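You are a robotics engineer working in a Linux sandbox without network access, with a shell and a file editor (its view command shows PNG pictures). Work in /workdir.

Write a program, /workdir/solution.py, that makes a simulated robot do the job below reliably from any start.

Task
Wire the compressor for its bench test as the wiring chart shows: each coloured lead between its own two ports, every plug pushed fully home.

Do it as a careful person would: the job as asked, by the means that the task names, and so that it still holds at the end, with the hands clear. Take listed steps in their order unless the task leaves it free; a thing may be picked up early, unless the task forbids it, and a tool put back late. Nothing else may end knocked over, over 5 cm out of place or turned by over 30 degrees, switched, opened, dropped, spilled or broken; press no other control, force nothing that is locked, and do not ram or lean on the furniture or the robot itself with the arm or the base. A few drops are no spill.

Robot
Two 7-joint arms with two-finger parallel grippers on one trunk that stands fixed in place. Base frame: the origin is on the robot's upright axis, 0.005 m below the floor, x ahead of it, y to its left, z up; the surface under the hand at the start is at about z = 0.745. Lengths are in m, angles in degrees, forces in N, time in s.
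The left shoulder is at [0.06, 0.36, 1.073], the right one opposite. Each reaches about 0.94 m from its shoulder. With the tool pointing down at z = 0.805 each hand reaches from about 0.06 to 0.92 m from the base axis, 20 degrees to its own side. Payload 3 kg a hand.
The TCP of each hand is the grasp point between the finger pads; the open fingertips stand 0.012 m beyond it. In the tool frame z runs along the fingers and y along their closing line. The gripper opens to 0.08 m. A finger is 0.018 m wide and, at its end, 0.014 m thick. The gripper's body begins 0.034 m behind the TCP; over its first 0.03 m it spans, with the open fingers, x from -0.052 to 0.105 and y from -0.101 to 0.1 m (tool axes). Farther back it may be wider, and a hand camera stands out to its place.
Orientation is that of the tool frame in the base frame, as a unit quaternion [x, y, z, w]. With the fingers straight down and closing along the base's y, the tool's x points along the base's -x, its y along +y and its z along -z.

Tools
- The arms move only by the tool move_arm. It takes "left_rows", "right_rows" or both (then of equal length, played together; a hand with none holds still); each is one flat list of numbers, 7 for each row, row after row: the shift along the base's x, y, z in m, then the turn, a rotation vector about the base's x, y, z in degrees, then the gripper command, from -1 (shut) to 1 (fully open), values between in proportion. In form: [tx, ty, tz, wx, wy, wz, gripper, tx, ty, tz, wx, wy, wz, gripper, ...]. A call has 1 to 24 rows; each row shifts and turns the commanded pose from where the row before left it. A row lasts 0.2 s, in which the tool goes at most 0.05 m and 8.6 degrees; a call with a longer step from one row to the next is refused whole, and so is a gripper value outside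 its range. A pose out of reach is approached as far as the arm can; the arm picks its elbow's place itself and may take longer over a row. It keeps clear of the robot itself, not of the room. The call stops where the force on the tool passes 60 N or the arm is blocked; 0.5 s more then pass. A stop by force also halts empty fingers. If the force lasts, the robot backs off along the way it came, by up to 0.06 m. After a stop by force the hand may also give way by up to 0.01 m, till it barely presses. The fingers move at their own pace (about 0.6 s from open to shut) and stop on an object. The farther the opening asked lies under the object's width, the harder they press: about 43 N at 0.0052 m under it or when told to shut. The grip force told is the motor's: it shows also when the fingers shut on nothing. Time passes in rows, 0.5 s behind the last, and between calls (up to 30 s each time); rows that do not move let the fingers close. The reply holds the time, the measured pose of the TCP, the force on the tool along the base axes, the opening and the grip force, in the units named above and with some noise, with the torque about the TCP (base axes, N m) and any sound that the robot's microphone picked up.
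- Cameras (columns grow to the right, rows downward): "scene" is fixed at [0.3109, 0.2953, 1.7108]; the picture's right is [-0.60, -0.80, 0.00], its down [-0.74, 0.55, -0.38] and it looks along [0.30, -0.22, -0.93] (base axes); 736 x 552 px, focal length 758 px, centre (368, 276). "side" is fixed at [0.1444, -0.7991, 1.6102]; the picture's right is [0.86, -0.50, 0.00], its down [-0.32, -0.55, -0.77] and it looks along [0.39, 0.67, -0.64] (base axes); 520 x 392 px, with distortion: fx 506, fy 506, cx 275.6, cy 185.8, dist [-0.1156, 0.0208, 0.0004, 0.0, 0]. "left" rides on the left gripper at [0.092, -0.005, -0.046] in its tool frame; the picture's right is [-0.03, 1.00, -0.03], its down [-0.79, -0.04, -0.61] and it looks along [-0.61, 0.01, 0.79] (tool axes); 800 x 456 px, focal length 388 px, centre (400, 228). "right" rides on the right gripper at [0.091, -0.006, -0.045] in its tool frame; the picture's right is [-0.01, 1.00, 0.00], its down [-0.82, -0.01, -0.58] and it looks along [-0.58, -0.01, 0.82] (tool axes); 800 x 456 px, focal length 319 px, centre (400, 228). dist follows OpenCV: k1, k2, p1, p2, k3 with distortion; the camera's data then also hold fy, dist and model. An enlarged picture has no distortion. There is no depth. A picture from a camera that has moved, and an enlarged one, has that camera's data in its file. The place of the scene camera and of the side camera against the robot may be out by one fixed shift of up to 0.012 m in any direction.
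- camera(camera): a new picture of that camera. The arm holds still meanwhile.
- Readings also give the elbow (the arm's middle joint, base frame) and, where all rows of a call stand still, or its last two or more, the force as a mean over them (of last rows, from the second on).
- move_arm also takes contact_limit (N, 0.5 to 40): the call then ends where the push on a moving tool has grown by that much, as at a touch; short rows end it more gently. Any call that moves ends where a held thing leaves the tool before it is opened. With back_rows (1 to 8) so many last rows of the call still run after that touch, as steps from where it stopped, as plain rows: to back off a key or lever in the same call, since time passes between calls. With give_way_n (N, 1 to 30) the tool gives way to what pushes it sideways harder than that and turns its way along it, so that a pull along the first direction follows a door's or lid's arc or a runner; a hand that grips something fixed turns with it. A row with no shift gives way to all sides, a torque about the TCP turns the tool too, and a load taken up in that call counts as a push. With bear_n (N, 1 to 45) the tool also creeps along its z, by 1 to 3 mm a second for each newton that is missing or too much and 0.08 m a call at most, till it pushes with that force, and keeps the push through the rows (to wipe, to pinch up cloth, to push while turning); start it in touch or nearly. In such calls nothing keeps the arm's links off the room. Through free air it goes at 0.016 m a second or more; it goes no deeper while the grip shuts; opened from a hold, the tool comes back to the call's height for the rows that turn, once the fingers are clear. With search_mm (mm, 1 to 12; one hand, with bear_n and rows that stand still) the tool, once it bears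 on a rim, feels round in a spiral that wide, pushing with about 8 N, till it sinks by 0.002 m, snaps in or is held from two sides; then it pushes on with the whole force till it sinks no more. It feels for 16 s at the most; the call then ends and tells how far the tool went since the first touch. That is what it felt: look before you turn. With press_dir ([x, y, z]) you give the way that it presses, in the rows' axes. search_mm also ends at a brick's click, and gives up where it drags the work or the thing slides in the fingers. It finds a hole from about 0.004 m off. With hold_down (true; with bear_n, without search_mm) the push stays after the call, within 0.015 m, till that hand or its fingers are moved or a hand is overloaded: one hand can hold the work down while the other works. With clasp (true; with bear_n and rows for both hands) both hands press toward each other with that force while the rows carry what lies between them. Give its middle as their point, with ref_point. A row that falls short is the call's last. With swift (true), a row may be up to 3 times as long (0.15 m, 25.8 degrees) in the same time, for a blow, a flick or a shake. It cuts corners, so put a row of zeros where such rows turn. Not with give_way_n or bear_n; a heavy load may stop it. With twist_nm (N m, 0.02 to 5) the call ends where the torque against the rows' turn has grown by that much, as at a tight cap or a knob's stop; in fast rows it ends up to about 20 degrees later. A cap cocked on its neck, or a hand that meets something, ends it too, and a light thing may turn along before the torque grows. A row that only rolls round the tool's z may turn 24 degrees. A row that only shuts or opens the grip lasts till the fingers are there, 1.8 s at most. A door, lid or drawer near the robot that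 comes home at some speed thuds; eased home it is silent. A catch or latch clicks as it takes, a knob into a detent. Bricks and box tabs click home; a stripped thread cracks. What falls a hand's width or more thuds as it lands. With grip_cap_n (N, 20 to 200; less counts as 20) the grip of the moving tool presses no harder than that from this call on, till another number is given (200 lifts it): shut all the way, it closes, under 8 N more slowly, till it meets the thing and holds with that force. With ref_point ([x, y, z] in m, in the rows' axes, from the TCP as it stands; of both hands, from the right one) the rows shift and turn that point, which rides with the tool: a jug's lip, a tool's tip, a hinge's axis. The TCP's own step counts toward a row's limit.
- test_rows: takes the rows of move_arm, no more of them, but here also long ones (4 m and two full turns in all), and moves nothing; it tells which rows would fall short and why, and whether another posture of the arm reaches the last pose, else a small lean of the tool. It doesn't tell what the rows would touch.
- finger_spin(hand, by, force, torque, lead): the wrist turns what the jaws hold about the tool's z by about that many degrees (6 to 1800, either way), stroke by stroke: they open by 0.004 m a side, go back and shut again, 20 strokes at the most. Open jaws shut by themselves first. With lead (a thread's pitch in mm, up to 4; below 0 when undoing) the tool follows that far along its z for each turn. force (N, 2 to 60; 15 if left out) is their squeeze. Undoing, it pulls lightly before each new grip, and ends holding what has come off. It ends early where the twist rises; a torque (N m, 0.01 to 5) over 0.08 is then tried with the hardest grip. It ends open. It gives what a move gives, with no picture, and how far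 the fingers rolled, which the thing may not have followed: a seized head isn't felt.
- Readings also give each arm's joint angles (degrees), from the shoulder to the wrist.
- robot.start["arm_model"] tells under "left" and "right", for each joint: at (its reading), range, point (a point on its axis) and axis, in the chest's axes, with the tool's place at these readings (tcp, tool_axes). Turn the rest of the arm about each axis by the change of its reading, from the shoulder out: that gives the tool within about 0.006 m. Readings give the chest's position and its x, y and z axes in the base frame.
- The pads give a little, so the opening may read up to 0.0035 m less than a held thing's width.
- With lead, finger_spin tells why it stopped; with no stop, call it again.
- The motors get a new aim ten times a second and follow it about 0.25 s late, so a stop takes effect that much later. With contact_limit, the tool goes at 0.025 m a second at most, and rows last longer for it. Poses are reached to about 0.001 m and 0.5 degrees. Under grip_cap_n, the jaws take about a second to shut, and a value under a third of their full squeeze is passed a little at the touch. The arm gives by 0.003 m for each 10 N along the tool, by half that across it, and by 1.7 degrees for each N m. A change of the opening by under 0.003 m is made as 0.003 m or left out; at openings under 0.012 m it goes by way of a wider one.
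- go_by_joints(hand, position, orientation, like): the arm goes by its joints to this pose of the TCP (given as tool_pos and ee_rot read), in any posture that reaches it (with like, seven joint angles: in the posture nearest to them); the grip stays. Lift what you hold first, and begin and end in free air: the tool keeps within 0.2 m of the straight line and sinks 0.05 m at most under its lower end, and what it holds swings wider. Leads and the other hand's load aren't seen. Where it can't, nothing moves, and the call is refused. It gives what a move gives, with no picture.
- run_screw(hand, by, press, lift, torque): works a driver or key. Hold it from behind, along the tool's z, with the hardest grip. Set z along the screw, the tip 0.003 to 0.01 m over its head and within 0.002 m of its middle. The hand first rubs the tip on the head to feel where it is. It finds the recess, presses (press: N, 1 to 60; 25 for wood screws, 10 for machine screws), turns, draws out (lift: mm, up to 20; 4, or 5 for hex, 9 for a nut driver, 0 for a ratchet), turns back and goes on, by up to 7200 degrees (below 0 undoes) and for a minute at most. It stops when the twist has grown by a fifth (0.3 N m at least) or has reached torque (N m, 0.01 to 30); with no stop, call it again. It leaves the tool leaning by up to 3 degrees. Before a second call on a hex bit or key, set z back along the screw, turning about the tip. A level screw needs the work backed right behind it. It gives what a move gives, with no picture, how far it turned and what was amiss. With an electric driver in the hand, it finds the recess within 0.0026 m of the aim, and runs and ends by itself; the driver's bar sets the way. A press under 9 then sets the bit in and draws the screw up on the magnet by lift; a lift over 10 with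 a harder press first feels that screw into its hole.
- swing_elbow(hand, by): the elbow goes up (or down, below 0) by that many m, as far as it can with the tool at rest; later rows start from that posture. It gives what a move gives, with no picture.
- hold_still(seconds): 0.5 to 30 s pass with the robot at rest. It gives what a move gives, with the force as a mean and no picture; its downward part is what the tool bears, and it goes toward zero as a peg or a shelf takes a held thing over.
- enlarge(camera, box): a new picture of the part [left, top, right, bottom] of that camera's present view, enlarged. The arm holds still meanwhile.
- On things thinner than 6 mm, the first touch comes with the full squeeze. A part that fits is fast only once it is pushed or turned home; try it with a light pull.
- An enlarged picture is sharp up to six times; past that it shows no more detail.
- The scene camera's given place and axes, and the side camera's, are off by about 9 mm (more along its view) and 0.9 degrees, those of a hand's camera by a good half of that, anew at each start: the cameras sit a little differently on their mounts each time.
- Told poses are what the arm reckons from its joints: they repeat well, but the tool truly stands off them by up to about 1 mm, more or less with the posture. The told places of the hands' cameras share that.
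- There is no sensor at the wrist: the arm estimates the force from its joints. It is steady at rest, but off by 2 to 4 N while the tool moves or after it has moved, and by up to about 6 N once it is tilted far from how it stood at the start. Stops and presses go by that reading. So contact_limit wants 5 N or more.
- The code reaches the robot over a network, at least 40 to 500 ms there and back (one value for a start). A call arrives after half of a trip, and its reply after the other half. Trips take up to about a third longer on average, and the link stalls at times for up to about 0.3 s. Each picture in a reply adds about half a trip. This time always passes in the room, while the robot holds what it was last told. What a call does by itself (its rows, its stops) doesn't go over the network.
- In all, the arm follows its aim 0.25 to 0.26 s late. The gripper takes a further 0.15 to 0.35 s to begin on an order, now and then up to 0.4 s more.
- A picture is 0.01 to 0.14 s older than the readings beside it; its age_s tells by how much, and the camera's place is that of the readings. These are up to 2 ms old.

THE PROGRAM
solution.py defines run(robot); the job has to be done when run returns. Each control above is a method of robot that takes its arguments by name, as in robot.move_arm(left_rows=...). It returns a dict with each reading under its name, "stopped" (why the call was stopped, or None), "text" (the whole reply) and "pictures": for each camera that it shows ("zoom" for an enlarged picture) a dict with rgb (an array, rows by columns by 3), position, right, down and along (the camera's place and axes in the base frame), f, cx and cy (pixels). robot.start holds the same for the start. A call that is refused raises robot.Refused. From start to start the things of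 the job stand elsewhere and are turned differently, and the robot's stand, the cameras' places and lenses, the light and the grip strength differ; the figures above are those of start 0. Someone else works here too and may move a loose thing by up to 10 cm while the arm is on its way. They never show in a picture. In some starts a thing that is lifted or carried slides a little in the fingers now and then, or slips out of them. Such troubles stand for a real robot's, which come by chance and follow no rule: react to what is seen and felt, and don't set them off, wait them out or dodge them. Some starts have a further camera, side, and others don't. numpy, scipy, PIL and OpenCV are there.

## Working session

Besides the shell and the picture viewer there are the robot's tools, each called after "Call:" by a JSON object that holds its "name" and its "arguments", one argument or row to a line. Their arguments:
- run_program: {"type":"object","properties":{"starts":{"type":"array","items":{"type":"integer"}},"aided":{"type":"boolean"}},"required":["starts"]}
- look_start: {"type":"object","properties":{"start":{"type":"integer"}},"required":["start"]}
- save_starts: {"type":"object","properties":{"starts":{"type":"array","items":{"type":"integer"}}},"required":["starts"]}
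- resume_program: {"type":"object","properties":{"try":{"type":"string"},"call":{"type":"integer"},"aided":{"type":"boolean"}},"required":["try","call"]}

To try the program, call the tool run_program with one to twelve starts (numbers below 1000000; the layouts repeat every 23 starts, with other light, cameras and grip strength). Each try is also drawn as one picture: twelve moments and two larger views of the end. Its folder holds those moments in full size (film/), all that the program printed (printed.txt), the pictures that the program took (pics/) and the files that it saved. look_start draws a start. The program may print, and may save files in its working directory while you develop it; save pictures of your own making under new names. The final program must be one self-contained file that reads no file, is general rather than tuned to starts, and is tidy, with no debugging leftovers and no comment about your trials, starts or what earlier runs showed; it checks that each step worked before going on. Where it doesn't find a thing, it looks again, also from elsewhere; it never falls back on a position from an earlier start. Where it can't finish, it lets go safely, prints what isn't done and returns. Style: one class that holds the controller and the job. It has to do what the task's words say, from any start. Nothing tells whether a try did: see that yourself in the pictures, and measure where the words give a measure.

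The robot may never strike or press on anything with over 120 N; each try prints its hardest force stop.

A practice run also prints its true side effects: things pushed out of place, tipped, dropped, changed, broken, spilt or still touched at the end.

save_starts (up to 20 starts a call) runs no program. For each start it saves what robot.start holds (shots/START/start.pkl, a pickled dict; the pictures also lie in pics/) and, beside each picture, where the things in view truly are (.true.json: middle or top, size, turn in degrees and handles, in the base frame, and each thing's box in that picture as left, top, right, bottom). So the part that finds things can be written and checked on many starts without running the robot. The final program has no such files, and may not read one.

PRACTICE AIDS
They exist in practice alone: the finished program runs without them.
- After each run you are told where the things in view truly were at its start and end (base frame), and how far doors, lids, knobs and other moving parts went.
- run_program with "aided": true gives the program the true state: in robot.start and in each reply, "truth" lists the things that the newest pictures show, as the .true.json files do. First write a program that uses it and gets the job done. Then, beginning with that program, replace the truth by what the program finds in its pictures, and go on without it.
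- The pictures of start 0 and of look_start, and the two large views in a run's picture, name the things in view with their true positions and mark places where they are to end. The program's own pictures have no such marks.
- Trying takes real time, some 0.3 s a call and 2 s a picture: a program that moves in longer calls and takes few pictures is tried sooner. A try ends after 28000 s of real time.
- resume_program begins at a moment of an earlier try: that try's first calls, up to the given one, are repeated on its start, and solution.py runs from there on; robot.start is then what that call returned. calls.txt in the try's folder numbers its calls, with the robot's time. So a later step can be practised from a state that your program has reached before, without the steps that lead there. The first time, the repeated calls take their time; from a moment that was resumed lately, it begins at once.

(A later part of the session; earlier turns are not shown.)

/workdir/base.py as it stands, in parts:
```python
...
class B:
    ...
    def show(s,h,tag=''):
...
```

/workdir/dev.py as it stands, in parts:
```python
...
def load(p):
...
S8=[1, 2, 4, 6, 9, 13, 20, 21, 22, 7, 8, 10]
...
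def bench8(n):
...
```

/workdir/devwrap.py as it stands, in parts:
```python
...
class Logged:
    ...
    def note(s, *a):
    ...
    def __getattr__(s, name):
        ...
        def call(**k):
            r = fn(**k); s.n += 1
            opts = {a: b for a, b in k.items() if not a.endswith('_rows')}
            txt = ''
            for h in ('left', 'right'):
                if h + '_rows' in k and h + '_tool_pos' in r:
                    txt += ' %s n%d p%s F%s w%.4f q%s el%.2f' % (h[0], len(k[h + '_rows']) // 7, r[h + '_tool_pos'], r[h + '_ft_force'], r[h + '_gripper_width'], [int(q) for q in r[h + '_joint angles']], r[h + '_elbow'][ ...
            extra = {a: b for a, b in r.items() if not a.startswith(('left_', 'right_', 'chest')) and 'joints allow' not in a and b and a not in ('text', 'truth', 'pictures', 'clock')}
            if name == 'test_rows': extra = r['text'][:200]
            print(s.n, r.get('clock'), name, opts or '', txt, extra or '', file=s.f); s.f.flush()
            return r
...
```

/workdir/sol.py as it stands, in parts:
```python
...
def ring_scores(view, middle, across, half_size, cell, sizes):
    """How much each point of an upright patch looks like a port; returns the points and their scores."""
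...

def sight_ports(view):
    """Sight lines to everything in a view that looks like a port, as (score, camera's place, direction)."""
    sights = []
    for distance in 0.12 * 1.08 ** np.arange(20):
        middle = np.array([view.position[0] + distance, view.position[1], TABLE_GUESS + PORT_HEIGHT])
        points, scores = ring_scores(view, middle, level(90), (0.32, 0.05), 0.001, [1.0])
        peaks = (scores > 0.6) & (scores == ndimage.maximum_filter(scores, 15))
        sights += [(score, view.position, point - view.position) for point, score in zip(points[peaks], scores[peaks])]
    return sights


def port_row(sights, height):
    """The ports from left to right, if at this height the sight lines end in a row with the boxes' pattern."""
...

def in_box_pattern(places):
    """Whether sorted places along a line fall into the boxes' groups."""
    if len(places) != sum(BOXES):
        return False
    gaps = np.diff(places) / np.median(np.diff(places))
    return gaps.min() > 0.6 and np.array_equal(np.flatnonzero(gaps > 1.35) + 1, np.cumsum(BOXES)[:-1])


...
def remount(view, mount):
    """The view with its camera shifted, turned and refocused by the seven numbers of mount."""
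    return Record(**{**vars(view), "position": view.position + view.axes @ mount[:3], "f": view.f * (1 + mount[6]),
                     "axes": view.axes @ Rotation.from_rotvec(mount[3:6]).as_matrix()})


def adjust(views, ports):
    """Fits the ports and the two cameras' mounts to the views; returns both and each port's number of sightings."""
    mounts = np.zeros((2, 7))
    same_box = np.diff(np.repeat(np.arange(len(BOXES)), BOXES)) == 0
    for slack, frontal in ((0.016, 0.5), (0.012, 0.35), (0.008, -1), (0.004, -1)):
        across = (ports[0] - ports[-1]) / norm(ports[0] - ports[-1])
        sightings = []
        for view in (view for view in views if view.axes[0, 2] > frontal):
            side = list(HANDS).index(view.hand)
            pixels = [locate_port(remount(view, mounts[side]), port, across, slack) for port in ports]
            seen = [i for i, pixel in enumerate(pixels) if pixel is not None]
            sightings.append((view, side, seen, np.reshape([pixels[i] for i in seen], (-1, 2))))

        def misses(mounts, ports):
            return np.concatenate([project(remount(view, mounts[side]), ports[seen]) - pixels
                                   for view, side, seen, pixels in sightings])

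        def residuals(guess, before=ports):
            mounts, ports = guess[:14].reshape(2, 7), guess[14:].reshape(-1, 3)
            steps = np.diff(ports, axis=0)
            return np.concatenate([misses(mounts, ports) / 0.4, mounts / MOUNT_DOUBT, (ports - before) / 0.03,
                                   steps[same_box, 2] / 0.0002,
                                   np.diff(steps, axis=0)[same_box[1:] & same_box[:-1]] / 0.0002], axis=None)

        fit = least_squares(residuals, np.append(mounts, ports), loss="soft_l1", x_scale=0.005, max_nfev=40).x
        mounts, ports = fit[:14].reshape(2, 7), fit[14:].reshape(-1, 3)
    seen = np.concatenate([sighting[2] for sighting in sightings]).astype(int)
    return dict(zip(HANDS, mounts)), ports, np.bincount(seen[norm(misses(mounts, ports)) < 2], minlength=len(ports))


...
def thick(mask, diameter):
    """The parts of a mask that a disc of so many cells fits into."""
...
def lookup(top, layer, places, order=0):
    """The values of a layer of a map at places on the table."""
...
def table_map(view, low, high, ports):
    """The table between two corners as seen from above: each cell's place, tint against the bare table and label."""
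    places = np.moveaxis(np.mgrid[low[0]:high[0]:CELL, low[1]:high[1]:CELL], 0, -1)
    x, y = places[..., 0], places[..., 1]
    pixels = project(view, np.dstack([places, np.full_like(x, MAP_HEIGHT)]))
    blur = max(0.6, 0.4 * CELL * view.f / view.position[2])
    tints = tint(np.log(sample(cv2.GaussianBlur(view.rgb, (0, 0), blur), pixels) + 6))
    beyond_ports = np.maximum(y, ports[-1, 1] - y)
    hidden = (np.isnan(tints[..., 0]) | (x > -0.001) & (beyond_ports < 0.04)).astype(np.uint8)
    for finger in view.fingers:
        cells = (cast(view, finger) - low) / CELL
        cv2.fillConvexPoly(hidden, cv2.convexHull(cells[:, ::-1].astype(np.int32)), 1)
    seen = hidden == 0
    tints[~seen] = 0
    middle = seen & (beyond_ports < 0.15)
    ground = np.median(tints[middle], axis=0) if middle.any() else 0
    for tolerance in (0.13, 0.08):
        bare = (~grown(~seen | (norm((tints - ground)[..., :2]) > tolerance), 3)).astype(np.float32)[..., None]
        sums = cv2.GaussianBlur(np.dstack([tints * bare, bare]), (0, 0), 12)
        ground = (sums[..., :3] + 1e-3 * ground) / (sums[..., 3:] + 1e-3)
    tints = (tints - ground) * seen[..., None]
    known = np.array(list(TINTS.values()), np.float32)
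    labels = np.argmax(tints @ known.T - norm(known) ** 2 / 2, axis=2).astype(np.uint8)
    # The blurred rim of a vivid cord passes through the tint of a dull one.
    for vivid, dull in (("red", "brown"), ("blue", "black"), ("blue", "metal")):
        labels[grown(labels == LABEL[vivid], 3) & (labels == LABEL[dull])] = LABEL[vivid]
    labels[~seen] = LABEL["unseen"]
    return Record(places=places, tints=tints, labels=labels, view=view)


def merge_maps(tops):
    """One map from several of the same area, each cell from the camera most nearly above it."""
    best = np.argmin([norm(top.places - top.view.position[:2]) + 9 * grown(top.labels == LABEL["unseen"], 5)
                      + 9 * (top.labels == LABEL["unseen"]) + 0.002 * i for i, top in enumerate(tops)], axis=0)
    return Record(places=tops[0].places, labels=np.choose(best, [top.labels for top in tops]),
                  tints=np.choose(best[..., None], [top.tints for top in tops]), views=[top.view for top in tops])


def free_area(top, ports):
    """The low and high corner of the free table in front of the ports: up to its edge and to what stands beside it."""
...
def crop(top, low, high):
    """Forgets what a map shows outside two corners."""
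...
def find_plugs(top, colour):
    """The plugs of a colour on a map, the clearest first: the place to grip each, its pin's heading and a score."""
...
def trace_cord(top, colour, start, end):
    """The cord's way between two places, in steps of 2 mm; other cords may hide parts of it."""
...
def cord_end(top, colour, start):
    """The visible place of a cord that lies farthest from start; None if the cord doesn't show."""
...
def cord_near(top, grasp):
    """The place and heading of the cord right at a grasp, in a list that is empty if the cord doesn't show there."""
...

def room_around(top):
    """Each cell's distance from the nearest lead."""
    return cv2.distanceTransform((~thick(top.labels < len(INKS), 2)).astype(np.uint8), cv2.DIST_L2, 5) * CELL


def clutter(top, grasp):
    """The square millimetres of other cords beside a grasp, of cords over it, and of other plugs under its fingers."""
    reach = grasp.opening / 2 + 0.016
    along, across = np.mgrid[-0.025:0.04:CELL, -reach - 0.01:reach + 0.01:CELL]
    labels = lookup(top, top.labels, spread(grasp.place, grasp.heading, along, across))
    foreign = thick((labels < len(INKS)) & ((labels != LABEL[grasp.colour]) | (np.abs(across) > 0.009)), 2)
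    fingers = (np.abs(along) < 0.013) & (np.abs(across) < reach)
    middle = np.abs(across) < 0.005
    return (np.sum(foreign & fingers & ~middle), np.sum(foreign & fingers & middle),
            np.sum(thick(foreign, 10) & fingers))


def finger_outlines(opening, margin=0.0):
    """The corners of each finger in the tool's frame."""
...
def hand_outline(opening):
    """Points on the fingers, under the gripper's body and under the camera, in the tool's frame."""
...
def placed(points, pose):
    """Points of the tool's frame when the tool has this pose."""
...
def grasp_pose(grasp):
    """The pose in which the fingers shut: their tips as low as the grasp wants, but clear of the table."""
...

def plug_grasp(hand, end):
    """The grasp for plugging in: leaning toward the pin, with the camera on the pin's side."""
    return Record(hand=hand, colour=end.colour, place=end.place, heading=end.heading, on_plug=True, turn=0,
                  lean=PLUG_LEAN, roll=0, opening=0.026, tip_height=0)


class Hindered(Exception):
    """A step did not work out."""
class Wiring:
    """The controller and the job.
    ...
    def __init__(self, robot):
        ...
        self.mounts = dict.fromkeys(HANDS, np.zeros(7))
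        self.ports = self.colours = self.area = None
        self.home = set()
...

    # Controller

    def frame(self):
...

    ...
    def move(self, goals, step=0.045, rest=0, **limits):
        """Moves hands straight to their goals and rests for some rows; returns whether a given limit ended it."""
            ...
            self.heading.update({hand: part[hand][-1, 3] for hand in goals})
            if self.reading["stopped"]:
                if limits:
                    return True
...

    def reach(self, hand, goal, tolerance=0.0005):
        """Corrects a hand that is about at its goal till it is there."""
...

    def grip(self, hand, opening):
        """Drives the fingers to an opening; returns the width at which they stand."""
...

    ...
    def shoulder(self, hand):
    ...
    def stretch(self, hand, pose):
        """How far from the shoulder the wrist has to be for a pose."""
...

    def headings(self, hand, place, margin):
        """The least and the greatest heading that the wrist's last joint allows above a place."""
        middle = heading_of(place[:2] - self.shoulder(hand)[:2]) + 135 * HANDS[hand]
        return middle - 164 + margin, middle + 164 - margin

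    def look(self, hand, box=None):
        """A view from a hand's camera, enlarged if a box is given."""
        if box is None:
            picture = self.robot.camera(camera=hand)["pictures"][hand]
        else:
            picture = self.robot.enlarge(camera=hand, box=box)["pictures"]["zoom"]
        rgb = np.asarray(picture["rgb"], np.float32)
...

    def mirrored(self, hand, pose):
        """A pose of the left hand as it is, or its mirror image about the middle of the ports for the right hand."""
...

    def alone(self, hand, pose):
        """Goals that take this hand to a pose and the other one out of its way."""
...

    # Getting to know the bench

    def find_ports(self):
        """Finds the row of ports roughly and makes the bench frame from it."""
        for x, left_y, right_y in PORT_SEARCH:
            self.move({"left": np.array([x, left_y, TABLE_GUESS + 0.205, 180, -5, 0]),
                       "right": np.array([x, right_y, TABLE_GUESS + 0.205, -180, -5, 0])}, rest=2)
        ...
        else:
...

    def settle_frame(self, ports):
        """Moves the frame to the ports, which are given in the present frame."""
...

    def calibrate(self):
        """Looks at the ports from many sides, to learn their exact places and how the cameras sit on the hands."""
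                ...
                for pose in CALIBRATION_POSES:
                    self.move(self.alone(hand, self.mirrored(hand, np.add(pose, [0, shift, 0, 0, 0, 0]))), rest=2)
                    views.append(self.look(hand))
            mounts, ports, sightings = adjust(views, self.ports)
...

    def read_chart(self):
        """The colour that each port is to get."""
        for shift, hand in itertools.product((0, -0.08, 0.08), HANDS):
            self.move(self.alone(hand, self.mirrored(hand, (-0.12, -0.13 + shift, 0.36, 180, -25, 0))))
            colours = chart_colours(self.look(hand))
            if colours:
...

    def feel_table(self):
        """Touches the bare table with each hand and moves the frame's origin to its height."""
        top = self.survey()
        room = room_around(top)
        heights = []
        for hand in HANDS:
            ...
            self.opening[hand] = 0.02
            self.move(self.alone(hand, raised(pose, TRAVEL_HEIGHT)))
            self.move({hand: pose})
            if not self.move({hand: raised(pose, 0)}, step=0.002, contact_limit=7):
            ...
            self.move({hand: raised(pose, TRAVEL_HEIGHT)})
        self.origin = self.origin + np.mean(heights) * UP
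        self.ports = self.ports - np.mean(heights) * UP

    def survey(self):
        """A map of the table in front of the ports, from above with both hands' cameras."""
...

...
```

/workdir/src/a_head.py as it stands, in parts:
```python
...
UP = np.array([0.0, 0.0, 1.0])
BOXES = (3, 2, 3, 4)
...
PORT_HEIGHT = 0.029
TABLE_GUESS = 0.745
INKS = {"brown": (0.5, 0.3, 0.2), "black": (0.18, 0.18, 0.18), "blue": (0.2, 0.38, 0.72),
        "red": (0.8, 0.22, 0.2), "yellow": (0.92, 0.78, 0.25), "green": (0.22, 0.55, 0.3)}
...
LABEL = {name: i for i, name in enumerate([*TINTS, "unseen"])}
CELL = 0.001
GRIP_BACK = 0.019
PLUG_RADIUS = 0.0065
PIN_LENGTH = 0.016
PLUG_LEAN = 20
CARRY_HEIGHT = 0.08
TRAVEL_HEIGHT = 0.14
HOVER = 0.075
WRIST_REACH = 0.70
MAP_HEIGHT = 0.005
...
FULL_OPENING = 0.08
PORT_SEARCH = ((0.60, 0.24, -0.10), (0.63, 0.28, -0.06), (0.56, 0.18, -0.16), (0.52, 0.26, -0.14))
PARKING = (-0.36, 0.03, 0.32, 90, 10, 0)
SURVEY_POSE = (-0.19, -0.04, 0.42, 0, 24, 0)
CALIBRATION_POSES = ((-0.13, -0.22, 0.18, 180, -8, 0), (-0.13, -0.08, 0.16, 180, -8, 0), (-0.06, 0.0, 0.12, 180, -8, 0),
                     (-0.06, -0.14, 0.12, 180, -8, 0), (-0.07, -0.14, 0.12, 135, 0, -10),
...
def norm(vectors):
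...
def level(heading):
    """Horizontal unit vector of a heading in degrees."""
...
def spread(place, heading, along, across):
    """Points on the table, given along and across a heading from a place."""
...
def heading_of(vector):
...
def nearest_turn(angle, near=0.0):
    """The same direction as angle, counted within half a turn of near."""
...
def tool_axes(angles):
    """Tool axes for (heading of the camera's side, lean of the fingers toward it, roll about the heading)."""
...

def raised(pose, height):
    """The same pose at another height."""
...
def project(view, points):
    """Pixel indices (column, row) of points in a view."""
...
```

View /workdir/v/a.png

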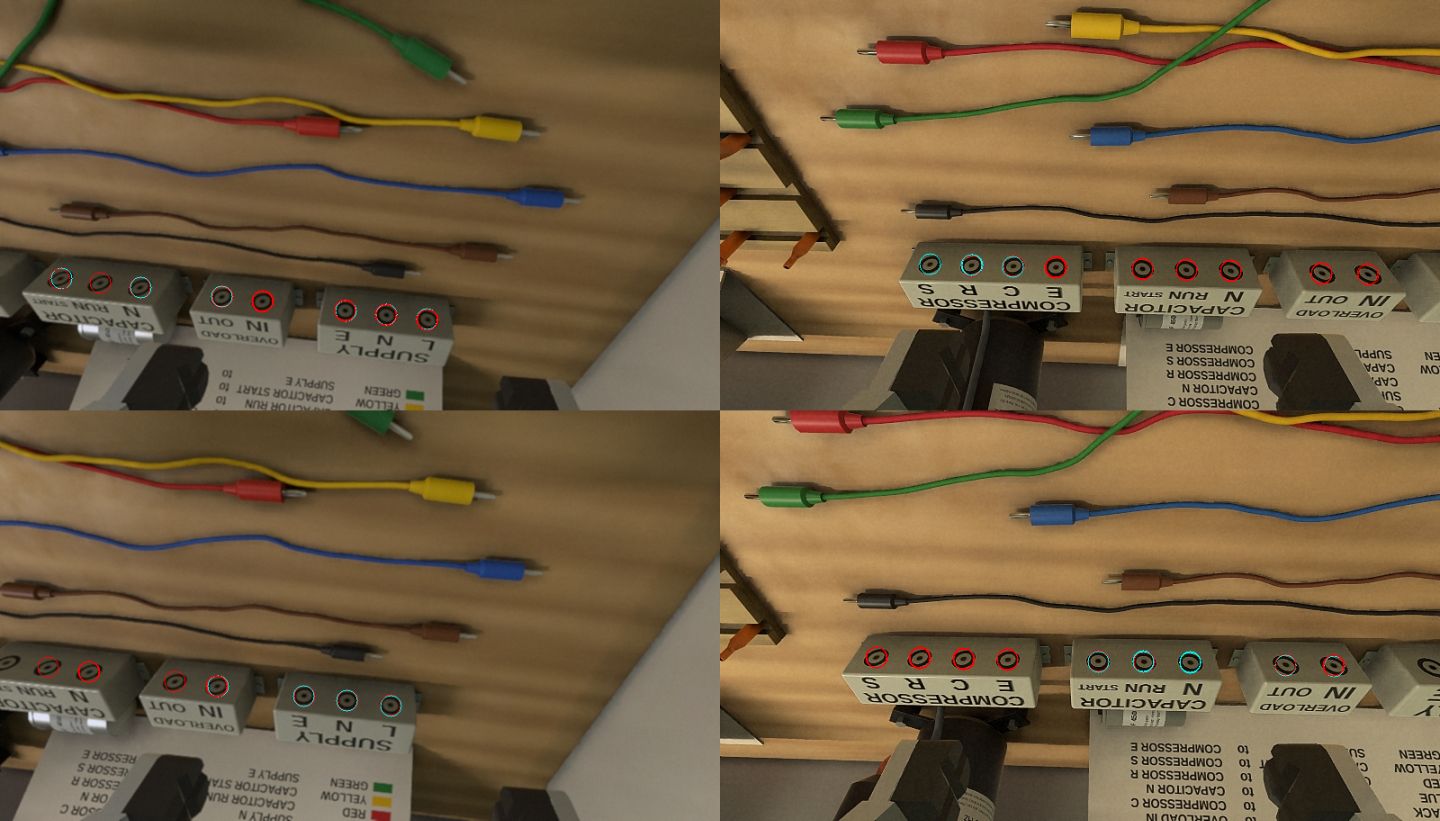

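```bash
cd /workdir && cp -r src src_v1 && python3 - <<'E'
import re
def sub(path, old, new):
    s=open(path).read(); assert s.count(old)==1,(path,old,s.count(old)); open(path,'w').write(s.replace(old,new))
def between(path, a, b, new):
    s=open(path).read(); i=s.index(a); j=s.index(b,i) if b else len(s); open(path,'w').write(s[:i]+new+s[j:])
p='src/a_head.py'
sub(p,'TABLE_GUESS = 0.745','TABLE_GUESS = 0.74')
sub(p,'PLUG_LEAN = 20\n','PLUG_STYLES = ((0, 20, 0), (180, -8, 0.05), (-180, -8, 0.05), (0, 30, 0.1))\nHOME_GAP = 0.0025\nLANE_PITCH = 0.046\n')
sub(p,'WRIST_REACH = 0.70','WRIST_REACH = (0.235, 0.70)')
sub(p,'PARKING = (-0.36, 0.03, 0.32, 90, 10, 0)\nSURVEY_POSE = (-0.19, -0.04, 0.42, 0, 24, 0)\n',
 'PARKING = (-0.19, 0.04, 0.42, 0, 12, 0)\nSURVEY_PLACES = ((-0.19, -0.04, 0.42), (-0.16, -0.11, 0.38), (-0.21, 0.03, 0.46))\nSURVEY_STRIPS = ((27, -0.22, 0.03), (12, -0.48, -0.2))\n')
sub(p,'def raised(','''def varied(record, **changes):
    return Record(**{**vars(record), **changes})


def raised(''')
p='src/b_ports.py'
between(p,'def sight_ports','def in_box_pattern','''def port_row(view):
    """The row of ports that a view shows, from left to right, taken to be at their usual height."""
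    height = TABLE_GUESS + PORT_HEIGHT
    sights = []
    for distance in 0.12 * 1.08 ** np.arange(20):
        middle = np.array([view.position[0] + distance, view.position[1], height])
        points, scores = ring_scores(view, middle, level(90), (0.32, 0.05), 0.001, [1.0])
        peaks = (scores > 0.6) & (scores == ndimage.maximum_filter(scores, 15))
        sights += zip(scores[peaks], points[peaks] - view.position)
    spots, scores = np.empty((0, 3)), np.empty(0)
    for score, direction in sorted(sights, key=lambda sight: -sight[0]):
        spot = view.position + direction * (height - view.position[2]) / direction[2]
        if score > 0.8 * scores.max(initial=0) and np.all(norm(spots - spot) > 0.015):
            spots, scores = np.vstack([spots, spot]), np.append(scores, score)
    lines = [np.abs((spots - spot) @ level(yaw)) < 0.008 for spot in spots for yaw in range(-20, 21)]
    row = spots[max(lines, key=lambda near: np.sum(scores[near] ** 4), default=[])]
    return row[np.argsort(-row[:, 1])]


''')
between(p,'    return Record(**{**vars(view), "position"','def adjust','''    return varied(view, position=view.position + view.axes @ mount[:3], f=view.f * (1 + mount[6]),
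                  axes=view.axes @ Rotation.from_rotvec(mount[3:6]).as_matrix())


''')
p='src/d_map.py'
sub(p,'''    labels[~seen] = LABEL["unseen"]
''','''    # A narrow gap within one colour is glare.
    for colour in INKS:
        labels[~thick(labels != LABEL[colour], 7) & (labels >= len(INKS))] = LABEL[colour]
    labels[~seen] = LABEL["unseen"]
''')
sub(p,''', views=[top.view for top in tops])''',')')
p='src/e_hand.py'
between(p,'def room_around','def clutter','''def room_around(top, colours):
    """Each cell's distance from the nearest lead of these colours."""
    leads = thick(np.isin(top.labels, [LABEL[colour] for colour in colours]), 2)
    return np.minimum(cv2.distanceTransform((~leads).astype(np.uint8), cv2.DIST_L2, 5), 1000) * CELL


''')
between(p,'def plug_grasp',None,'''def new_grasp(**values):
    """A way to take hold at a place: the hand is turned against the lead's heading by turn, leans and rolls."""
    return varied(Record(colour=None, heading=0, turn=0, lean=0, roll=0, on_plug=True, opening=0.026, tip_height=0),
                  **values)
''')
p='src/m_control.py'
between(p,'        self.ports = self.colours = self.area = None','    # Controller','''        self.ports = self.colours = self.area = self.grasp = None
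        self.snapped = self.inspected = False
        self.gaps, self.doubtful = {}, set()
        self.lanes, self.laid = {}, set()
        self.shifts = dict.fromkeys(INKS, 0)
        self.failures = []
        self.zoom_boxes = {}

''')
sub(p,'''            if self.reading["stopped"]:
                if limits:''','''            self.snapped |= "snap" in str(self.reading.get("heard"))
            if self.reading["stopped"]:
                if limits:''')
between(p,'    def reach(','    def grip(','''    def check_pose(self, hand, goal):
        miss = self.pose(hand) - goal
        if norm(miss[:3]) > 0.004 or norm(miss[3:]) > 4:
            raise Hindered(f"the {hand} hand fell short")

    def nudge(self, hand, shift):
        self.move({hand: self.pose(hand) + [*shift, 0, 0, 0]}, rest=1)

    def travel(self, hand, goal):
        """Takes an empty hand to a pose well above the table; long ways go by the joints, which rights the elbow."""
        start, side = self.pose(hand), HANDS[hand]
        if norm(goal[:3] - start[:3]) > 0.2 or norm(goal[3:] - start[3:]) > 60:
            first, last = (np.array([*np.clip(pose[:3], (-1, self.ports[-1, 1], TRAVEL_HEIGHT), (-0.06, 0.05, 1)),
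                                     *pose[3:]]) for pose in (start, goal))
            self.glide(hand, first)
            bearing = heading_of(last[:2] - self.shoulder(hand)[:2])
            like = [12 - side * (bearing + self.yaw), 15, -12, 125, 0, 45, side * (last[3] - bearing) - 180]
            try:
                self.reading = self.robot.go_by_joints(
                    hand=hand, position=(self.origin + self.frame() @ last[:3]).tolist(), like=np.array(like).tolist(),
                    orientation=Rotation.from_matrix(self.frame() @ tool_axes(last[3:])).as_quat().tolist())
                self.heading[hand] = bearing + side * (self.reading[hand + "_joint angles"][6] + 180)
            except self.robot.Refused:
                self.glide(hand, last)
        self.glide(hand, goal)

    def glide(self, hand, goal):
        """Moves a hand straight to a pose, unless it is there already."""
        miss = self.pose(hand) - goal
        if norm(miss[:3]) > 0.008 or norm(miss[3:]) > 2:
            self.move({hand: goal}, rest=1)

    def summon(self, hand, goal):
        """Parks the other hand and takes this one to a pose."""
        other, = set(HANDS) - {hand}
        self.travel(other, self.mirrored(other, PARKING))
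        self.travel(hand, goal)

''')
between(p,'    def headings(','    def look(','''    def headings(self, hand, place, margin):
        """The least and the greatest heading that the wrist's last joint allows above a place."""
        middle = heading_of(place[:2] - self.shoulder(hand)[:2]) + 135 * HANDS[hand]
        return middle - 164 + margin, middle + 164 - margin

    def reaches(self, hand, pose):
        least, greatest = self.headings(hand, pose, 10)
        return (least < pose[3] < greatest and WRIST_REACH[0] < self.stretch(hand, pose) < WRIST_REACH[1]
                and self.mirrored(hand, pose)[1] > -0.45)

''')
between(p,'    def alone(','    # Getting to know','')
between(p,'            self.move({"left": np.array([x, left_y','    def settle_frame','''            self.move({"left": np.array([x, left_y, TABLE_GUESS + 0.21, 180, -5, 0]),
                       "right": np.array([x, right_y, TABLE_GUESS + 0.21, -180, -5, 0])}, rest=2)
            left, right = (port_row(self.look(hand)) for hand in HANDS)
            ports = np.vstack([left[:sum(BOXES[:2])], right[-sum(BOXES[2:]):]])
            if in_box_pattern(-ports[:, 1]):
                return self.settle_frame(ports)
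        raise Hindered("the ports were not found")

''')
sub(p,'''                    self.move(self.alone(hand, self.mirrored(hand, np.add(pose, [0, shift, 0, 0, 0, 0]))), rest=2)
''','''                    self.summon(hand, self.mirrored(hand, np.add(pose, [0, shift, 0, 0, 0, 0])))
''')
sub(p,'''            self.move(self.alone(hand, self.mirrored(hand, (-0.12, -0.13 + shift, 0.36, 180, -25, 0))))
''','''            self.summon(hand, self.mirrored(hand, (-0.12, -0.13 + shift, 0.36, 180, -25, 0)))
''')
sub(p,'''        top = self.survey()
        room = room_around(top)
''','''        top = self.survey(SURVEY_PLACES[0])
        room = room_around(top, INKS)
''')
sub(p,'PLUG_LEAN','20')
sub(p,'''            self.move(self.alone(hand, raised(pose, TRAVEL_HEIGHT)))
''','''            self.summon(hand, raised(pose, TRAVEL_HEIGHT))
''')
sub(p,'''        self.origin = self.origin + np.mean(heights) * UP
''','''        self.robot.note('table', np.round(heights, 4))
        self.origin = self.origin + np.mean(heights) * UP
''')
between(p,'    def survey(',None,'''    def survey(self, place):
        """A map of the table in front of the ports, from above with both hands' cameras."""
        self.opening = dict.fromkeys(HANDS, FULL_OPENING)
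        low, high = np.array([-0.48, self.ports[-1, 1] - 0.2]), np.array([0.05, 0.26])
        lower = min(HANDS, key=lambda hand: self.pose(hand)[2])
        self.travel(lower, self.mirrored(lower, (*place, 0, SURVEY_STRIPS[0][0], 0)))
        tops = []
        for lean, *strip in SURVEY_STRIPS:
            self.move({hand: self.mirrored(hand, (*place, 0, lean, 0)) for hand in HANDS}, rest=2)
            for hand in HANDS:
                if (hand, place, lean) not in self.zoom_boxes:
                    whole = self.look(hand)
                    corners = [self.mirrored(hand, (x, y, 0, 0, 0, 0))[:3] for x in strip for y in (-0.31, high[1])]
                    pixels = np.clip(project(whole, np.array(corners)), 0, whole.grey.shape[::-1]).astype(int)
                    self.zoom_boxes[hand, place, lean] = pixels.min(axis=0).tolist() + pixels.max(axis=0).tolist()
                tops.append(table_map(self.look(hand, self.zoom_boxes[hand, place, lean]), low, high, self.ports))
        top = merge_maps(tops)
        self.area = free_area(top, self.ports)
        crop(top, *self.area)
        return top
''')
E
cat > src/n_plan.py <<'E'

    # Deciding what to do next

    def seated_ends(self, colour):
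        return sum(self.colours[port] == colour for port in self.gaps)

    def find_lead(self, top, colour):
        """A lead's loose ends, each with its port and the way of the cord from it; empty if the lead doesn't show."""
        ends = [Record(colour=colour, port=port, side=side, seated=port in self.gaps, heading=None,
                       place=self.ports[port, :2] - (GRIP_BACK, 0))
                for side, port in zip((1, -1), np.flatnonzero(np.equal(self.colours, colour)))]
        seated, loose = ([end for end in ends if end.seated == state] for state in (True, False))
        plugs = [plug for plug in find_plugs(top, colour)
                 if all(norm(plug.place - end.place) > 0.025 for end in seated)][:len(loose)]
        while len(plugs) < len(loose):
            hidden = cord_end(top, colour, (plugs + seated + ends)[0].place)
            if hidden is None:
                return []
            plugs.append(Record(place=hidden, heading=None))
        for end, plug in zip(loose, sorted(plugs, key=lambda plug: -plug.place[1])):
            end.place = plug.place
            end.heading = None if plug.heading is None else nearest_turn(plug.heading, 90 * end.side)
        way = trace_cord(top, colour, ends[0].place, ends[1].place)
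        from_wired = room_around(top, [other for other in INKS if other != colour and self.seated_ends(other)])
        for end, other in zip(ends, ends[::-1]):
            end.other, end.way, end.length, end.from_wired = other, way[::end.side], 0.002 * len(way), from_wired
        return loose

    def ground(self):
        """The low and the high corner of the area in which a hand can work with any heading."""
        low, high = self.area
        return low + (0.04, 0.135), np.array([-0.125, high[1] - 0.135])

    def open_ground(self, places):
        low, high = self.ground()
        return np.all((places > low) & (places < high), axis=-1)

    def fits(self, grasp):
        """Whether the arm reaches a grasp, and the hand stays clear of the bench and the plugs in the ports."""
        pose = grasp_pose(grasp)
        if not self.reaches(grasp.hand, pose):
            return False
        x, y, z = placed(hand_outline(grasp.opening), pose).T
        beyond_ports = np.maximum(y, self.ports[-1, 1] - y)
        above_ports = z - self.ports[:, 2].max()
        beside_plugs = np.abs(y[:, None] - self.ports[list(self.gaps), 1]).min(axis=1, initial=1)
        return not np.any((y < self.area[0][1] + 0.005) | (y > self.area[1][1] - 0.012)
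                          | (x > 0.085) & (beyond_ports < 0.09)
                          | (x > -0.003) & (beyond_ports < 0.035) & (above_ports < 0.025)
                          | (x > -0.05) & (beside_plugs < 0.012) & (above_ports < 0.012))

    def port_pose(self, port, grasp):
        """The pose in which a plug that was picked up from the table by this grasp is home in a port."""
        above = grasp_pose(grasp)[2] - PLUG_RADIUS
        return np.array([*self.ports[port] + (-GRIP_BACK, 0, above), grasp.turn, grasp.lean, 0])

    def port_grasps(self, port, **values):
        """The grasps with which a plug can be brought into a port, the easiest first."""
        options = [(new_grasp(hand=hand, turn=turn, lean=lean, colour=self.colours[port], **values), cost)
                   for hand in HANDS for turn, lean, cost in PLUG_STYLES]
        options.sort(key=lambda option: option[1] + self.stretch(option[0].hand, self.port_pose(port, option[0])))
        return [grasp for grasp, _ in options if self.reaches(grasp.hand, self.port_pose(port, grasp))]

    def bad_luck(self, grasp):
        """How often a grasp about there has failed."""
        return sum(failed.colour == grasp.colour and norm(failed.place - grasp.place) < 0.015
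                   for failed in self.failures)

    def plugging_grasp(self, top, end):
        """A grasp from which a loose plug can go straight into its port; None if it doesn't lie fit for one."""
        if end.heading is not None and lookup(top, end.from_wired, end.place[None])[0] > 0.025:
            for grasp in self.port_grasps(end.port, place=end.place, heading=end.heading):
                if self.fits(grasp) and sum(clutter(top, grasp)) < 12 and self.bad_luck(grasp) < 2:
                    return grasp
        return None

    def shifting_grasp(self, top, end):
        """The cost of the best grasp, on a plug or on the cord, by which to draw an end out, and that grasp."""
        options = []
        for plug, behind in ((end, 0), (end.other, end.length)):
            if plug.heading is not None:
                options += [new_grasp(place=plug.place, heading=plug.heading, behind=behind, lean=lean, roll=roll,
                                      opening=0.024, tip_height=0.004)
                            for lean, roll in ((0, 0), (12, 0), (-8, 0), (0, 5), (0, -5), (0, 9), (0, -9))]
        for i in range(18 if end.heading is not None else 8, len(end.way) - (70 if end.other.seated else 18), 4):
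            options.append(new_grasp(place=end.way[i], heading=heading_of(end.way[i - 4] - end.way[i + 4]),
                                     behind=0.002 * i, on_plug=False, opening=0.014))
        best = np.inf, None
        for option in options:
            option.colour = end.colour
            beside, over, plugs = clutter(top, option)
            cost = (option.behind + 0.3 * self.bad_luck(option) + plugs / 30 + over / 60 + 0.002 * abs(option.roll)
                    + 25 * max(0, 0.05 - lookup(top, end.from_wired, option.place[None])[0])
                    + (beside * (1 + abs(option.roll) / 6) / 600 if option.on_plug else 0.15 + beside / 60))
            if option.on_plug and beside + over < 12:
                option.tip_height = 0.002
            for hand, turn in itertools.product(HANDS, (0, 180, -180)):
                grasp = varied(option, hand=hand, turn=turn)
                total = cost + 0.01 * abs(turn) / 180 + 0.06 * (HANDS[hand] != end.side)
                if total < best[0] and self.fits(grasp):
                    best = total, grasp
        return best

    def raking_grasp(self, top, end):
        """The cost of the best place to go down between the boxes and a cord that lies close by them, and that place."""
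        room = room_around(top, INKS)
        best = np.inf, None
        for i, hand in itertools.product(range(20, len(end.way) - 20, 5), HANDS):
            x, y = end.way[i]
            grasp = new_grasp(hand=hand, colour=end.colour, place=np.array([-0.02, y]), lean=30, opening=0)
            landing = lookup(top, room, spread(grasp.place, 0, 0, np.array([-0.012, 0, 0.012]))).min()
            track = lookup(top, end.from_wired, spread(grasp.place, 180, np.linspace(0, 0.16, 17), 0)).min()
            cost = (0.6 + abs(0.002 * i - 0.09) + 30 * max(0, 0.012 - landing) + 0.3 * self.bad_luck(grasp)
                    + 0.1 * self.stretch(hand, grasp_pose(grasp)))
            if -0.11 < x < -0.012 and track > 0.04 and not end.other.seated and cost < best[0] and self.fits(grasp):
                best = cost, grasp
        return best

    def lane_place(self, end):
        """Where an end is to wait: the leads lie straight, side by side, the first one farthest from the boxes."""
        low, high = self.ground()
        outermost = max(low[0] + 0.015, self.shoulder("left")[0] + 0.32)
        half = end.length / 2 + 0.008
        middle = np.clip(self.ports[[end.port, end.other.port], 1].mean(), low[1] + half, high[1] - half)
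        if end.other.port in self.laid:
            middle = end.other.place[1] + end.side * end.length / 2
        if end.other.seated:
            middle, half = self.ports[end.port, 1], 0
        return np.array([outermost + LANE_PITCH * self.lanes[end.colour], middle + end.side * half])

    def resting_pose(self, top, end, grasp):
        """Where to put a shifting grasp down, so that the end comes to lie in the open, near its place in its lane."""
        pose = grasp_pose(varied(grasp, roll=0))
        spots = top.places[::6, ::6].reshape(-1, 2)
        spots = spots[self.open_ground(spots)]
        distance = norm(spots - self.shoulder(grasp.hand)[:2])
        beyond_middle = HANDS[grasp.hand] * (self.ports[-1, 1] / 2 - spots[:, 1])
        spots = spots[(distance > 0.315) & (distance < 0.72) & (beyond_middle < 0.13)]
        room = np.minimum(room_around(top, set(INKS) - {end.colour}), end.from_wired - 0.02)
        pull = norm(end.place - spots) + 1e-6
        plugs = spots + (end.place - spots) * np.minimum(grasp.behind / pull, 1)[:, None]
        cost = (norm((plugs - self.lane_place(end)) * (1, 1.5)) + 4 * np.maximum(plugs[:, 0] + 0.14, 0)
                + 6 * np.maximum(0.038 - lookup(top, room, spots), 0)
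                + 4 * np.maximum(0.04 - lookup(top, room, plugs), 0))
        if grasp.behind > 0 or end.port in self.laid:
            cost += 5 * np.maximum(grasp.behind + 0.04 - pull, 0)
        if end.other.seated:
            cost += 50 * np.maximum(norm(spots - end.other.place + (0.04, 0)) - (end.length - grasp.behind - 0.08), 0)
        pose[:2] = spots[cost.argmin()]
        if grasp.behind > 0:
            heading = nearest_turn(heading_of(end.place - pose[:2]) + (180 if grasp.on_plug else 0), grasp.heading)
        else:
            heading = (120 if end.other.seated else 90) * end.side
        pose[3] = np.clip(heading + grasp.turn, *self.headings(grasp.hand, pose, 12))
        return pose

    def shifting_step(self, top, ends, patience):
        """The step that draws the easiest of these ends out; None if that costs more than patience."""
        options = [(*choose(top, end), end, action) for end in ends
                   for choose, action in ((self.shifting_grasp, self.shift), (self.raking_grasp, self.rake))]
        cost, grasp, end, action = min(options, key=lambda option: option[0], default=[np.inf] * 4)
        if cost > patience:
            return None
        if action == self.rake:
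            return action, grasp
        self.lanes.setdefault(end.colour, len(self.lanes))
        return action, grasp, end, self.resting_pose(top, end, grasp)

    def tidying_step(self, top, leads):
        """The next step in laying the leads out beyond the reach of the loops that wired leads make."""
        def order(ends):
            covers = lookup(top, top.labels, ends[0].way)
            covered = np.sum((covers < len(INKS)) & (covers != LABEL[ends[0].colour])) > 1
            return ends[0].colour not in self.lanes, ends[0].way[:, 0].mean() + 0.06 * covered

        for patience, ends in itertools.product((0.5, 1.2), sorted(leads, key=order)):
            if self.shifts[ends[0].colour] < 6 and self.lanes.get(ends[0].colour, len(self.lanes)) < len(INKS) - 1:
                step = self.shifting_step(top, [end for end in ends if end.port not in self.laid], patience)
                if step:
                    return step
        return None

    def wiring_step(self, top, leads):
        """The next step in wiring the leads, one after the other, beginning with the one laid out last."""
        leads = sorted(leads, key=lambda ends: (self.shifts[ends[0].colour] // 10, len(ends),
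                                                -self.lanes.get(ends[0].colour, len(INKS))))
        for patience, ends in itertools.product((1.2, 4), leads):
            ends = sorted(ends, key=lambda end: norm(end.other.place - self.ports[end.port, :2]))
            grasps = [self.plugging_grasp(top, end) for end in ends]
            ready = [(self.plug_in, grasp, end) for end, grasp in zip(ends, grasps) if grasp]
            if not ready or self.shifts[ends[0].colour] < 6:
                step = self.shifting_step(top, [end for end, grasp in zip(ends, grasps) if not grasp], patience)
                if step:
                    return step
            if ready:
                return ready[0]
        return None

    def next_step(self, top):
        """What to do next, as an action and its arguments; None if there is nothing to be done."""
        leads = [self.find_lead(top, colour) for colour in INKS if self.seated_ends(colour) < 2]
        leads = [ends for ends in leads if ends]
        return (None if self.gaps else self.tidying_step(top, leads)) or self.wiring_step(top, leads)
E
cat > src/o_act.py <<'E'

    # Handling the leads

    def close_up(self, hand, place, height=MAP_HEIGHT):
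        """A map of what lies around a place at some height, from a hand that is close by."""
        view, drop = self.look(hand), (height - MAP_HEIGHT) * UP
        view = varied(view, position=view.position - drop, fingers=view.fingers - drop)
        top = table_map(view, place - 0.09, place + 0.09, self.ports)
        crop(top, *self.area)
        return top

    def go_down(self, grasp, pose, slack):
        """Lowers the open fingers gently to a pose; they may meet something up to slack above it."""
        above = raised(pose, pose[2] + 0.035)
        self.opening[grasp.hand] = grasp.opening
        self.move({grasp.hand: raised(above, self.pose(grasp.hand)[2])}, rest=3)
        self.move({grasp.hand: above})
        self.check_pose(grasp.hand, above)
        self.move({grasp.hand: pose}, step=0.004, contact_limit=8)
        if self.pose(grasp.hand)[2] > pose[2] + slack:
            raise Hindered(f"something is in the way of the fingers at the {grasp.colour} lead")

    def pick(self, grasp, slack):
        """Looks at a grasp from close by, corrects it and makes it."""
        hand = grasp.hand
        self.summon(hand, raised(grasp_pose(grasp), TRAVEL_HEIGHT))
        self.move({hand: raised(grasp_pose(grasp), HOVER)}, rest=1)
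        top = self.close_up(hand, grasp.place)
        if grasp.on_plug:
            found = [(plug.place, plug.heading) for plug in find_plugs(top, grasp.colour)]
        else:
            found = cord_near(top, grasp)
        found = [(place, nearest_turn(heading, grasp.heading)) for place, heading in found
                 if norm(place - grasp.place) < 0.014 and abs(nearest_turn(heading - grasp.heading)) < 20]
        if not found:
            raise Hindered(f"the {grasp.colour} lead is no longer where it was")
        grasp.place, grasp.heading = found[0]
        self.go_down(grasp, grasp_pose(grasp), slack)
        self.grip(hand, 0)
        self.check_hold(grasp)

    def holds(self, grasp):
        least, greatest = (0.009, 0.0155) if grasp.on_plug else (0.0008, 0.006)
        return self.opening[grasp.hand] == 0 and least < self.reading[grasp.hand + "_gripper_width"] < greatest

    def check_hold(self, grasp):
        if not self.holds(grasp):
            raise Hindered(f"the {grasp.colour} lead is not in the fingers")

    def carry(self, grasp, goal):
        """Moves what is held, never pulling hard on its cord."""
        caught = self.move({grasp.hand: goal}, contact_limit=12)
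        self.check_hold(grasp)
        if caught:
            raise Hindered(f"the {grasp.colour} lead is caught")

    def let_go(self, hand, wary=False):
        """Opens the fingers a little and lifts the hand; a wary lift is slow and high, in case a cord hangs on."""
        self.grip(hand, max(self.opening[hand], 0.022))
        pose = self.pose(hand)
        if not wary:
            self.move({hand: np.array([min(pose[0], -0.05), pose[1], TRAVEL_HEIGHT, *pose[3:]])}, step=0.02)
            return
        for _ in range(3):
            if not self.move({hand: raised(pose, max(pose[2], 0.28))}, contact_limit=10):
                return
            self.move({hand: raised(pose, max(self.pose(hand)[2] - 0.03, HOVER))}, contact_limit=10)
            self.grip(hand, FULL_OPENING)

    def shift(self, grasp, end, pose):
        """Takes a lead and puts it down at another pose."""
        self.shifts[end.colour] += 1
        self.pick(grasp, 0.0045 if grasp.on_plug else 0.002)
        self.laid -= {end.port, end.other.port} if grasp.behind > end.length / 2 else {end.port}
        self.carry(grasp, raised(grasp_pose(grasp), CARRY_HEIGHT))
        self.carry(grasp, raised(pose, 0.05))
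        self.move({grasp.hand: raised(pose, pose[2] + 0.001)}, step=0.004, contact_limit=8)
        if grasp.behind == 0 and norm(pose[:2] - self.lane_place(end)) < 0.1:
            self.laid.add(end.port)
        self.let_go(grasp.hand)

    def rake(self, grasp):
        """Goes down with shut fingers right before the boxes and pushes the cord that lies there outward."""
        pose = grasp_pose(grasp)
        self.shifts[grasp.colour] += 1
        self.summon(grasp.hand, raised(pose, TRAVEL_HEIGHT))
        self.go_down(grasp, pose, 0.005)
        self.move({grasp.hand: np.array([-0.15, *pose[1:]])}, contact_limit=15)
        self.nudge(grasp.hand, (0.004, 0, 0.004))
        self.move({grasp.hand: raised(self.pose(grasp.hand), TRAVEL_HEIGHT)}, step=0.02)

    def plug_in(self, grasp, end):
        """Takes a plug, brings it to its port and pushes it home."""
        hand, home = grasp.hand, self.port_pose(end.port, grasp)
        self.pick(grasp, 0.002)
        self.laid.discard(end.port)
        home[2] = self.ports[end.port, 2] + self.pose(hand)[2] - self.reading[hand + "_gripper_width"] / 2
        far, nearer, near = (home - [PIN_LENGTH + gap, 0, 0, 0, 0, 0] for gap in (0.013, 0.008, 0.003))
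        for goal in (raised(grasp_pose(grasp), CARRY_HEIGHT), raised(far, CARRY_HEIGHT), far):
            self.carry(grasp, goal)
        self.check_pose(hand, far)
        self.snapped = False
        self.doubtful.add(end.port)
        for goal in (nearer, near):
            self.move({hand: goal}, step=0.003, rest=1)
        unloaded = self.force(hand)
        self.robot.note('near', ((self.pose(hand) - near)[:3] * 1000).round(1), unloaded)
        self.move({hand: np.array([home[0], *self.pose(hand)[1:]])}, step=0.002, contact_limit=8)
        touch = self.pose(hand)
        self.robot.note('touch', ((touch - home)[:3] * 1000).round(1), self.force(hand))
        if home[0] - touch[0] > 0.009:
            self.move({hand: touch}, rest=3, bear_n=12, search_mm=6, press_dir=self.frame()[:, 0].tolist())
            self.robot.note('searched', ((self.pose(hand) - home)[:3] * 1000).round(1), self.force(hand))
            if self.pose(hand)[0] < touch[0] + 0.002:
                raise Hindered(f"the {grasp.colour} plug did not find its port")
        self.push(hand, unloaded)
        self.robot.note('pushed', end.port, hand, grasp.turn, self.snapped, ((self.pose(hand) - home)[:3] * 1000).round(1), self.force(hand))
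        if not self.snapped and home[0] - self.pose(hand)[0] > 0.007:
            raise Hindered(f"the {grasp.colour} plug did not go in")
        self.let_go(hand)

    def push(self, hand, unloaded):
        """Pushes a plug on in small steps, giving way to the sides, till it snaps in; then eases off."""
        for _ in range(20):
            force = self.force(hand)
            if self.snapped or norm(force) > 51:
                break
            self.nudge(hand, (0.002 if norm(force) < 40 else 0.001, *0.0001 * (force - unloaded)[1:]))
        self.nudge(hand, (0.0003, 0.0001, 0.0001) * (self.force(hand) - unloaded))

    def seat_gap(self, port):
        """How far the plug in a port stands out, seen from close by; None if no view shows a plug there."""
        seat = self.ports[port, :2] - (GRIP_BACK, 0)
        hand = "left" if port < len(self.ports) / 2 else "right"
        for x, y in ((-0.12, 0), (-0.15, 0.05), (-0.10, -0.05)):
            self.summon(hand, np.array([x, seat[1] + y, TRAVEL_HEIGHT, 0, 24, 0]))
            for plug in find_plugs(self.close_up(hand, seat, self.ports[port, 2]), self.colours[port]):
                self.robot.note('seat', port, ((seat - plug.place) * 1000).round(1), plug.heading, round(plug.score, 2))
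                if np.all(np.abs(seat - plug.place) < (0.014, 0.005)) and abs(nearest_turn(plug.heading)) < 20:
                    return seat[0] - plug.place[0]
        return None

    def press_home(self, port, gap):
        """Shuts the fingers behind the barrel of a plug that stands out and pushes it in."""
        self.grasp = grasp = self.port_grasps(port, place=self.ports[port, :2], opening=0.022)[0]
        pose = self.port_pose(port, grasp) - [gap + 0.025, 0, 0, 0, 0, 0]
        self.summon(grasp.hand, raised(pose, TRAVEL_HEIGHT))
        self.go_down(grasp, pose, 0.003)
        self.grip(grasp.hand, 0.004)
        self.snapped = False
        self.push(grasp.hand, self.force(grasp.hand))
        self.let_go(grasp.hand)

    def check_seat(self, port):
        """Looks whether a port has its plug, and presses that home if it stands out."""
        gap = self.seat_gap(port)
        self.doubtful.discard(port)
        self.gaps.pop(port, None)
        for presses_left in (2, 1, 0):
            if gap is not None:
                self.gaps[port] = gap
                if gap > HOME_GAP and presses_left:
                    self.press_home(port, gap)
                    gap = self.seat_gap(port)

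    def recover(self):
        """After a step has failed: puts back what the hand still holds and lifts the hand clear."""
        grasp, self.grasp = self.grasp, None
        if grasp is None:
            return
        self.failures.append(grasp)
        hand, start = grasp.hand, grasp_pose(grasp)
        pose = self.pose(hand)
        if self.holds(grasp) and norm(pose[:3] - start[:3]) > 0.01:
            if self.doubtful:
                pose[0] = -GRIP_BACK - PIN_LENGTH - 0.013
                self.move({hand: pose}, contact_limit=40)
                pose[2] = CARRY_HEIGHT
            for goal in (pose, raised(start, pose[2]), start):
                if self.move({hand: goal}, contact_limit=10):
                    self.move({hand: raised(self.pose(hand), start[2])}, step=0.004, contact_limit=8)
                    break
        self.let_go(hand, wary=True)

    # The job

    def advance(self):
        """Does the next step; returns False if none is left."""
        self.grasp = None
        if self.doubtful:
            self.check_seat(min(self.doubtful))
            return True
        for place in SURVEY_PLACES if len(self.gaps) < len(self.ports) else ():
            step = self.next_step(self.survey(place))
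            if step:
                action, self.grasp, *details = step
                self.inspected = False
                action(self.grasp, *details)
                return True
        if not self.inspected:
            self.doubtful, self.inspected = set(self.gaps), True
        return bool(self.doubtful)

    def wire(self):
        self.find_ports()
        self.colours = self.read_chart()
        self.calibrate()
        self.feel_table()
        for _ in range(110):
            try:
                if not self.advance():
                    break
            except Hindered as trouble:
                print(f"Trying again, as {trouble}.")
                self.robot.note('TROUBLE', trouble)
                self.recover()
        for hand in HANDS:
            self.travel(hand, self.mirrored(hand, PARKING))
E
cat > devrun.py <<'E'
PAL = np.array([(130,70,30),(0,0,0),(40,80,255),(255,0,0),(255,230,0),(0,170,0),(255,255,255),(255,140,80),(185,185,170),(165,165,150),(110,110,130)],'u1')
MAXSTEPS = 45
class Dev(Wiring):
    count = 0
    def find_lead(s, top, colour):
        ends = Wiring.find_lead(s, top, colour); s._ends += ends; return ends
    def next_step(s, top):
        import gzip
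        s._ends = []; s.count += 1
        state = {k: v for k, v in vars(s).items() if k not in ('robot', 'reading')}
        pickle.dump((state, top.labels, top.places[0, 0], s.robot.n), gzip.open('state%02d.pkl' % s.count, 'wb'))
        t = time.process_time(); step = Wiring.next_step(s, top) if s.count <= MAXSTEPS else None
        im = np.ascontiguousarray(PAL[top.labels][::-1, ::-1]); hi = top.places[-1, -1]
        px = lambda p: tuple(((hi - p[:2])[::-1] * 1000).round().astype(int).tolist())
        for port in s.gaps: cv2.circle(im, px(s.ports[port] + (.015, 0, 0)), 5, (0, 255, 0) if s.gaps[port] < HOME_GAP else (255, 0, 0), -1)
        for e in s._ends:
            if e.heading is None: cv2.circle(im, px(e.place), 12, (255, 0, 255), 1)
            else: cv2.line(im, px(spread(e.place, e.heading, .02, 0)), px(spread(e.place, e.heading, .036, 0)), (255, 0, 255), 2)
        txt = '%d none' % s.count
        if step:
            act, g, *rest = step
            aim = rest[1] if len(rest) == 2 else s.ports[rest[0].port] if rest else np.array([-.15, g.place[1]])
            txt = '%d %s %s %s %s' % (s.count, act.__name__, g.colour, g.hand, 'plug' if g.on_plug else 'cord')
            r = g.opening / 2 + .014
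            cv2.polylines(im, [np.array([px(q) for q in spread(g.place, g.heading, np.array([-.01, .01, .01, -.01]), np.array([r, r, -r, -r]))])], True, (0, 255, 255), 2)
            cv2.arrowedLine(im, px(g.place), px(aim), (0, 255, 255), 2, tipLength=.05)
            s.robot.note('STEP', txt, 'at', g.place.round(3), 'hd %.0f turn %d lean %d roll %d behind %.2f' % (g.heading, g.turn, g.lean, g.roll, getattr(g, 'behind', 0)), '->', rest[0].port if rest else '', np.round(aim[:2], 3), 'cpu %.1f' % (time.process_time() - t))
        cv2.putText(im, txt, (200, 30), 0, 1.1, (255, 255, 255), 2)
        cv2.imwrite('map%02d.png' % s.count, im[..., ::-1])
        return step
    def pick(s, g, slack):
        p, h = g.place.copy(), g.heading
        try: return Wiring.pick(s, g, slack)
        finally: s.robot.note('refit', ((g.place - p) * 1000).round(1), round(g.heading - h, 1), 'miss', ((s.pose(g.hand) - grasp_pose(g))[:3] * 1000).round(1), 'w', s.reading[g.hand + '_gripper_width'])
def run(robot):
    w = Dev(Logged(robot))
    try: w.wire()
    finally:
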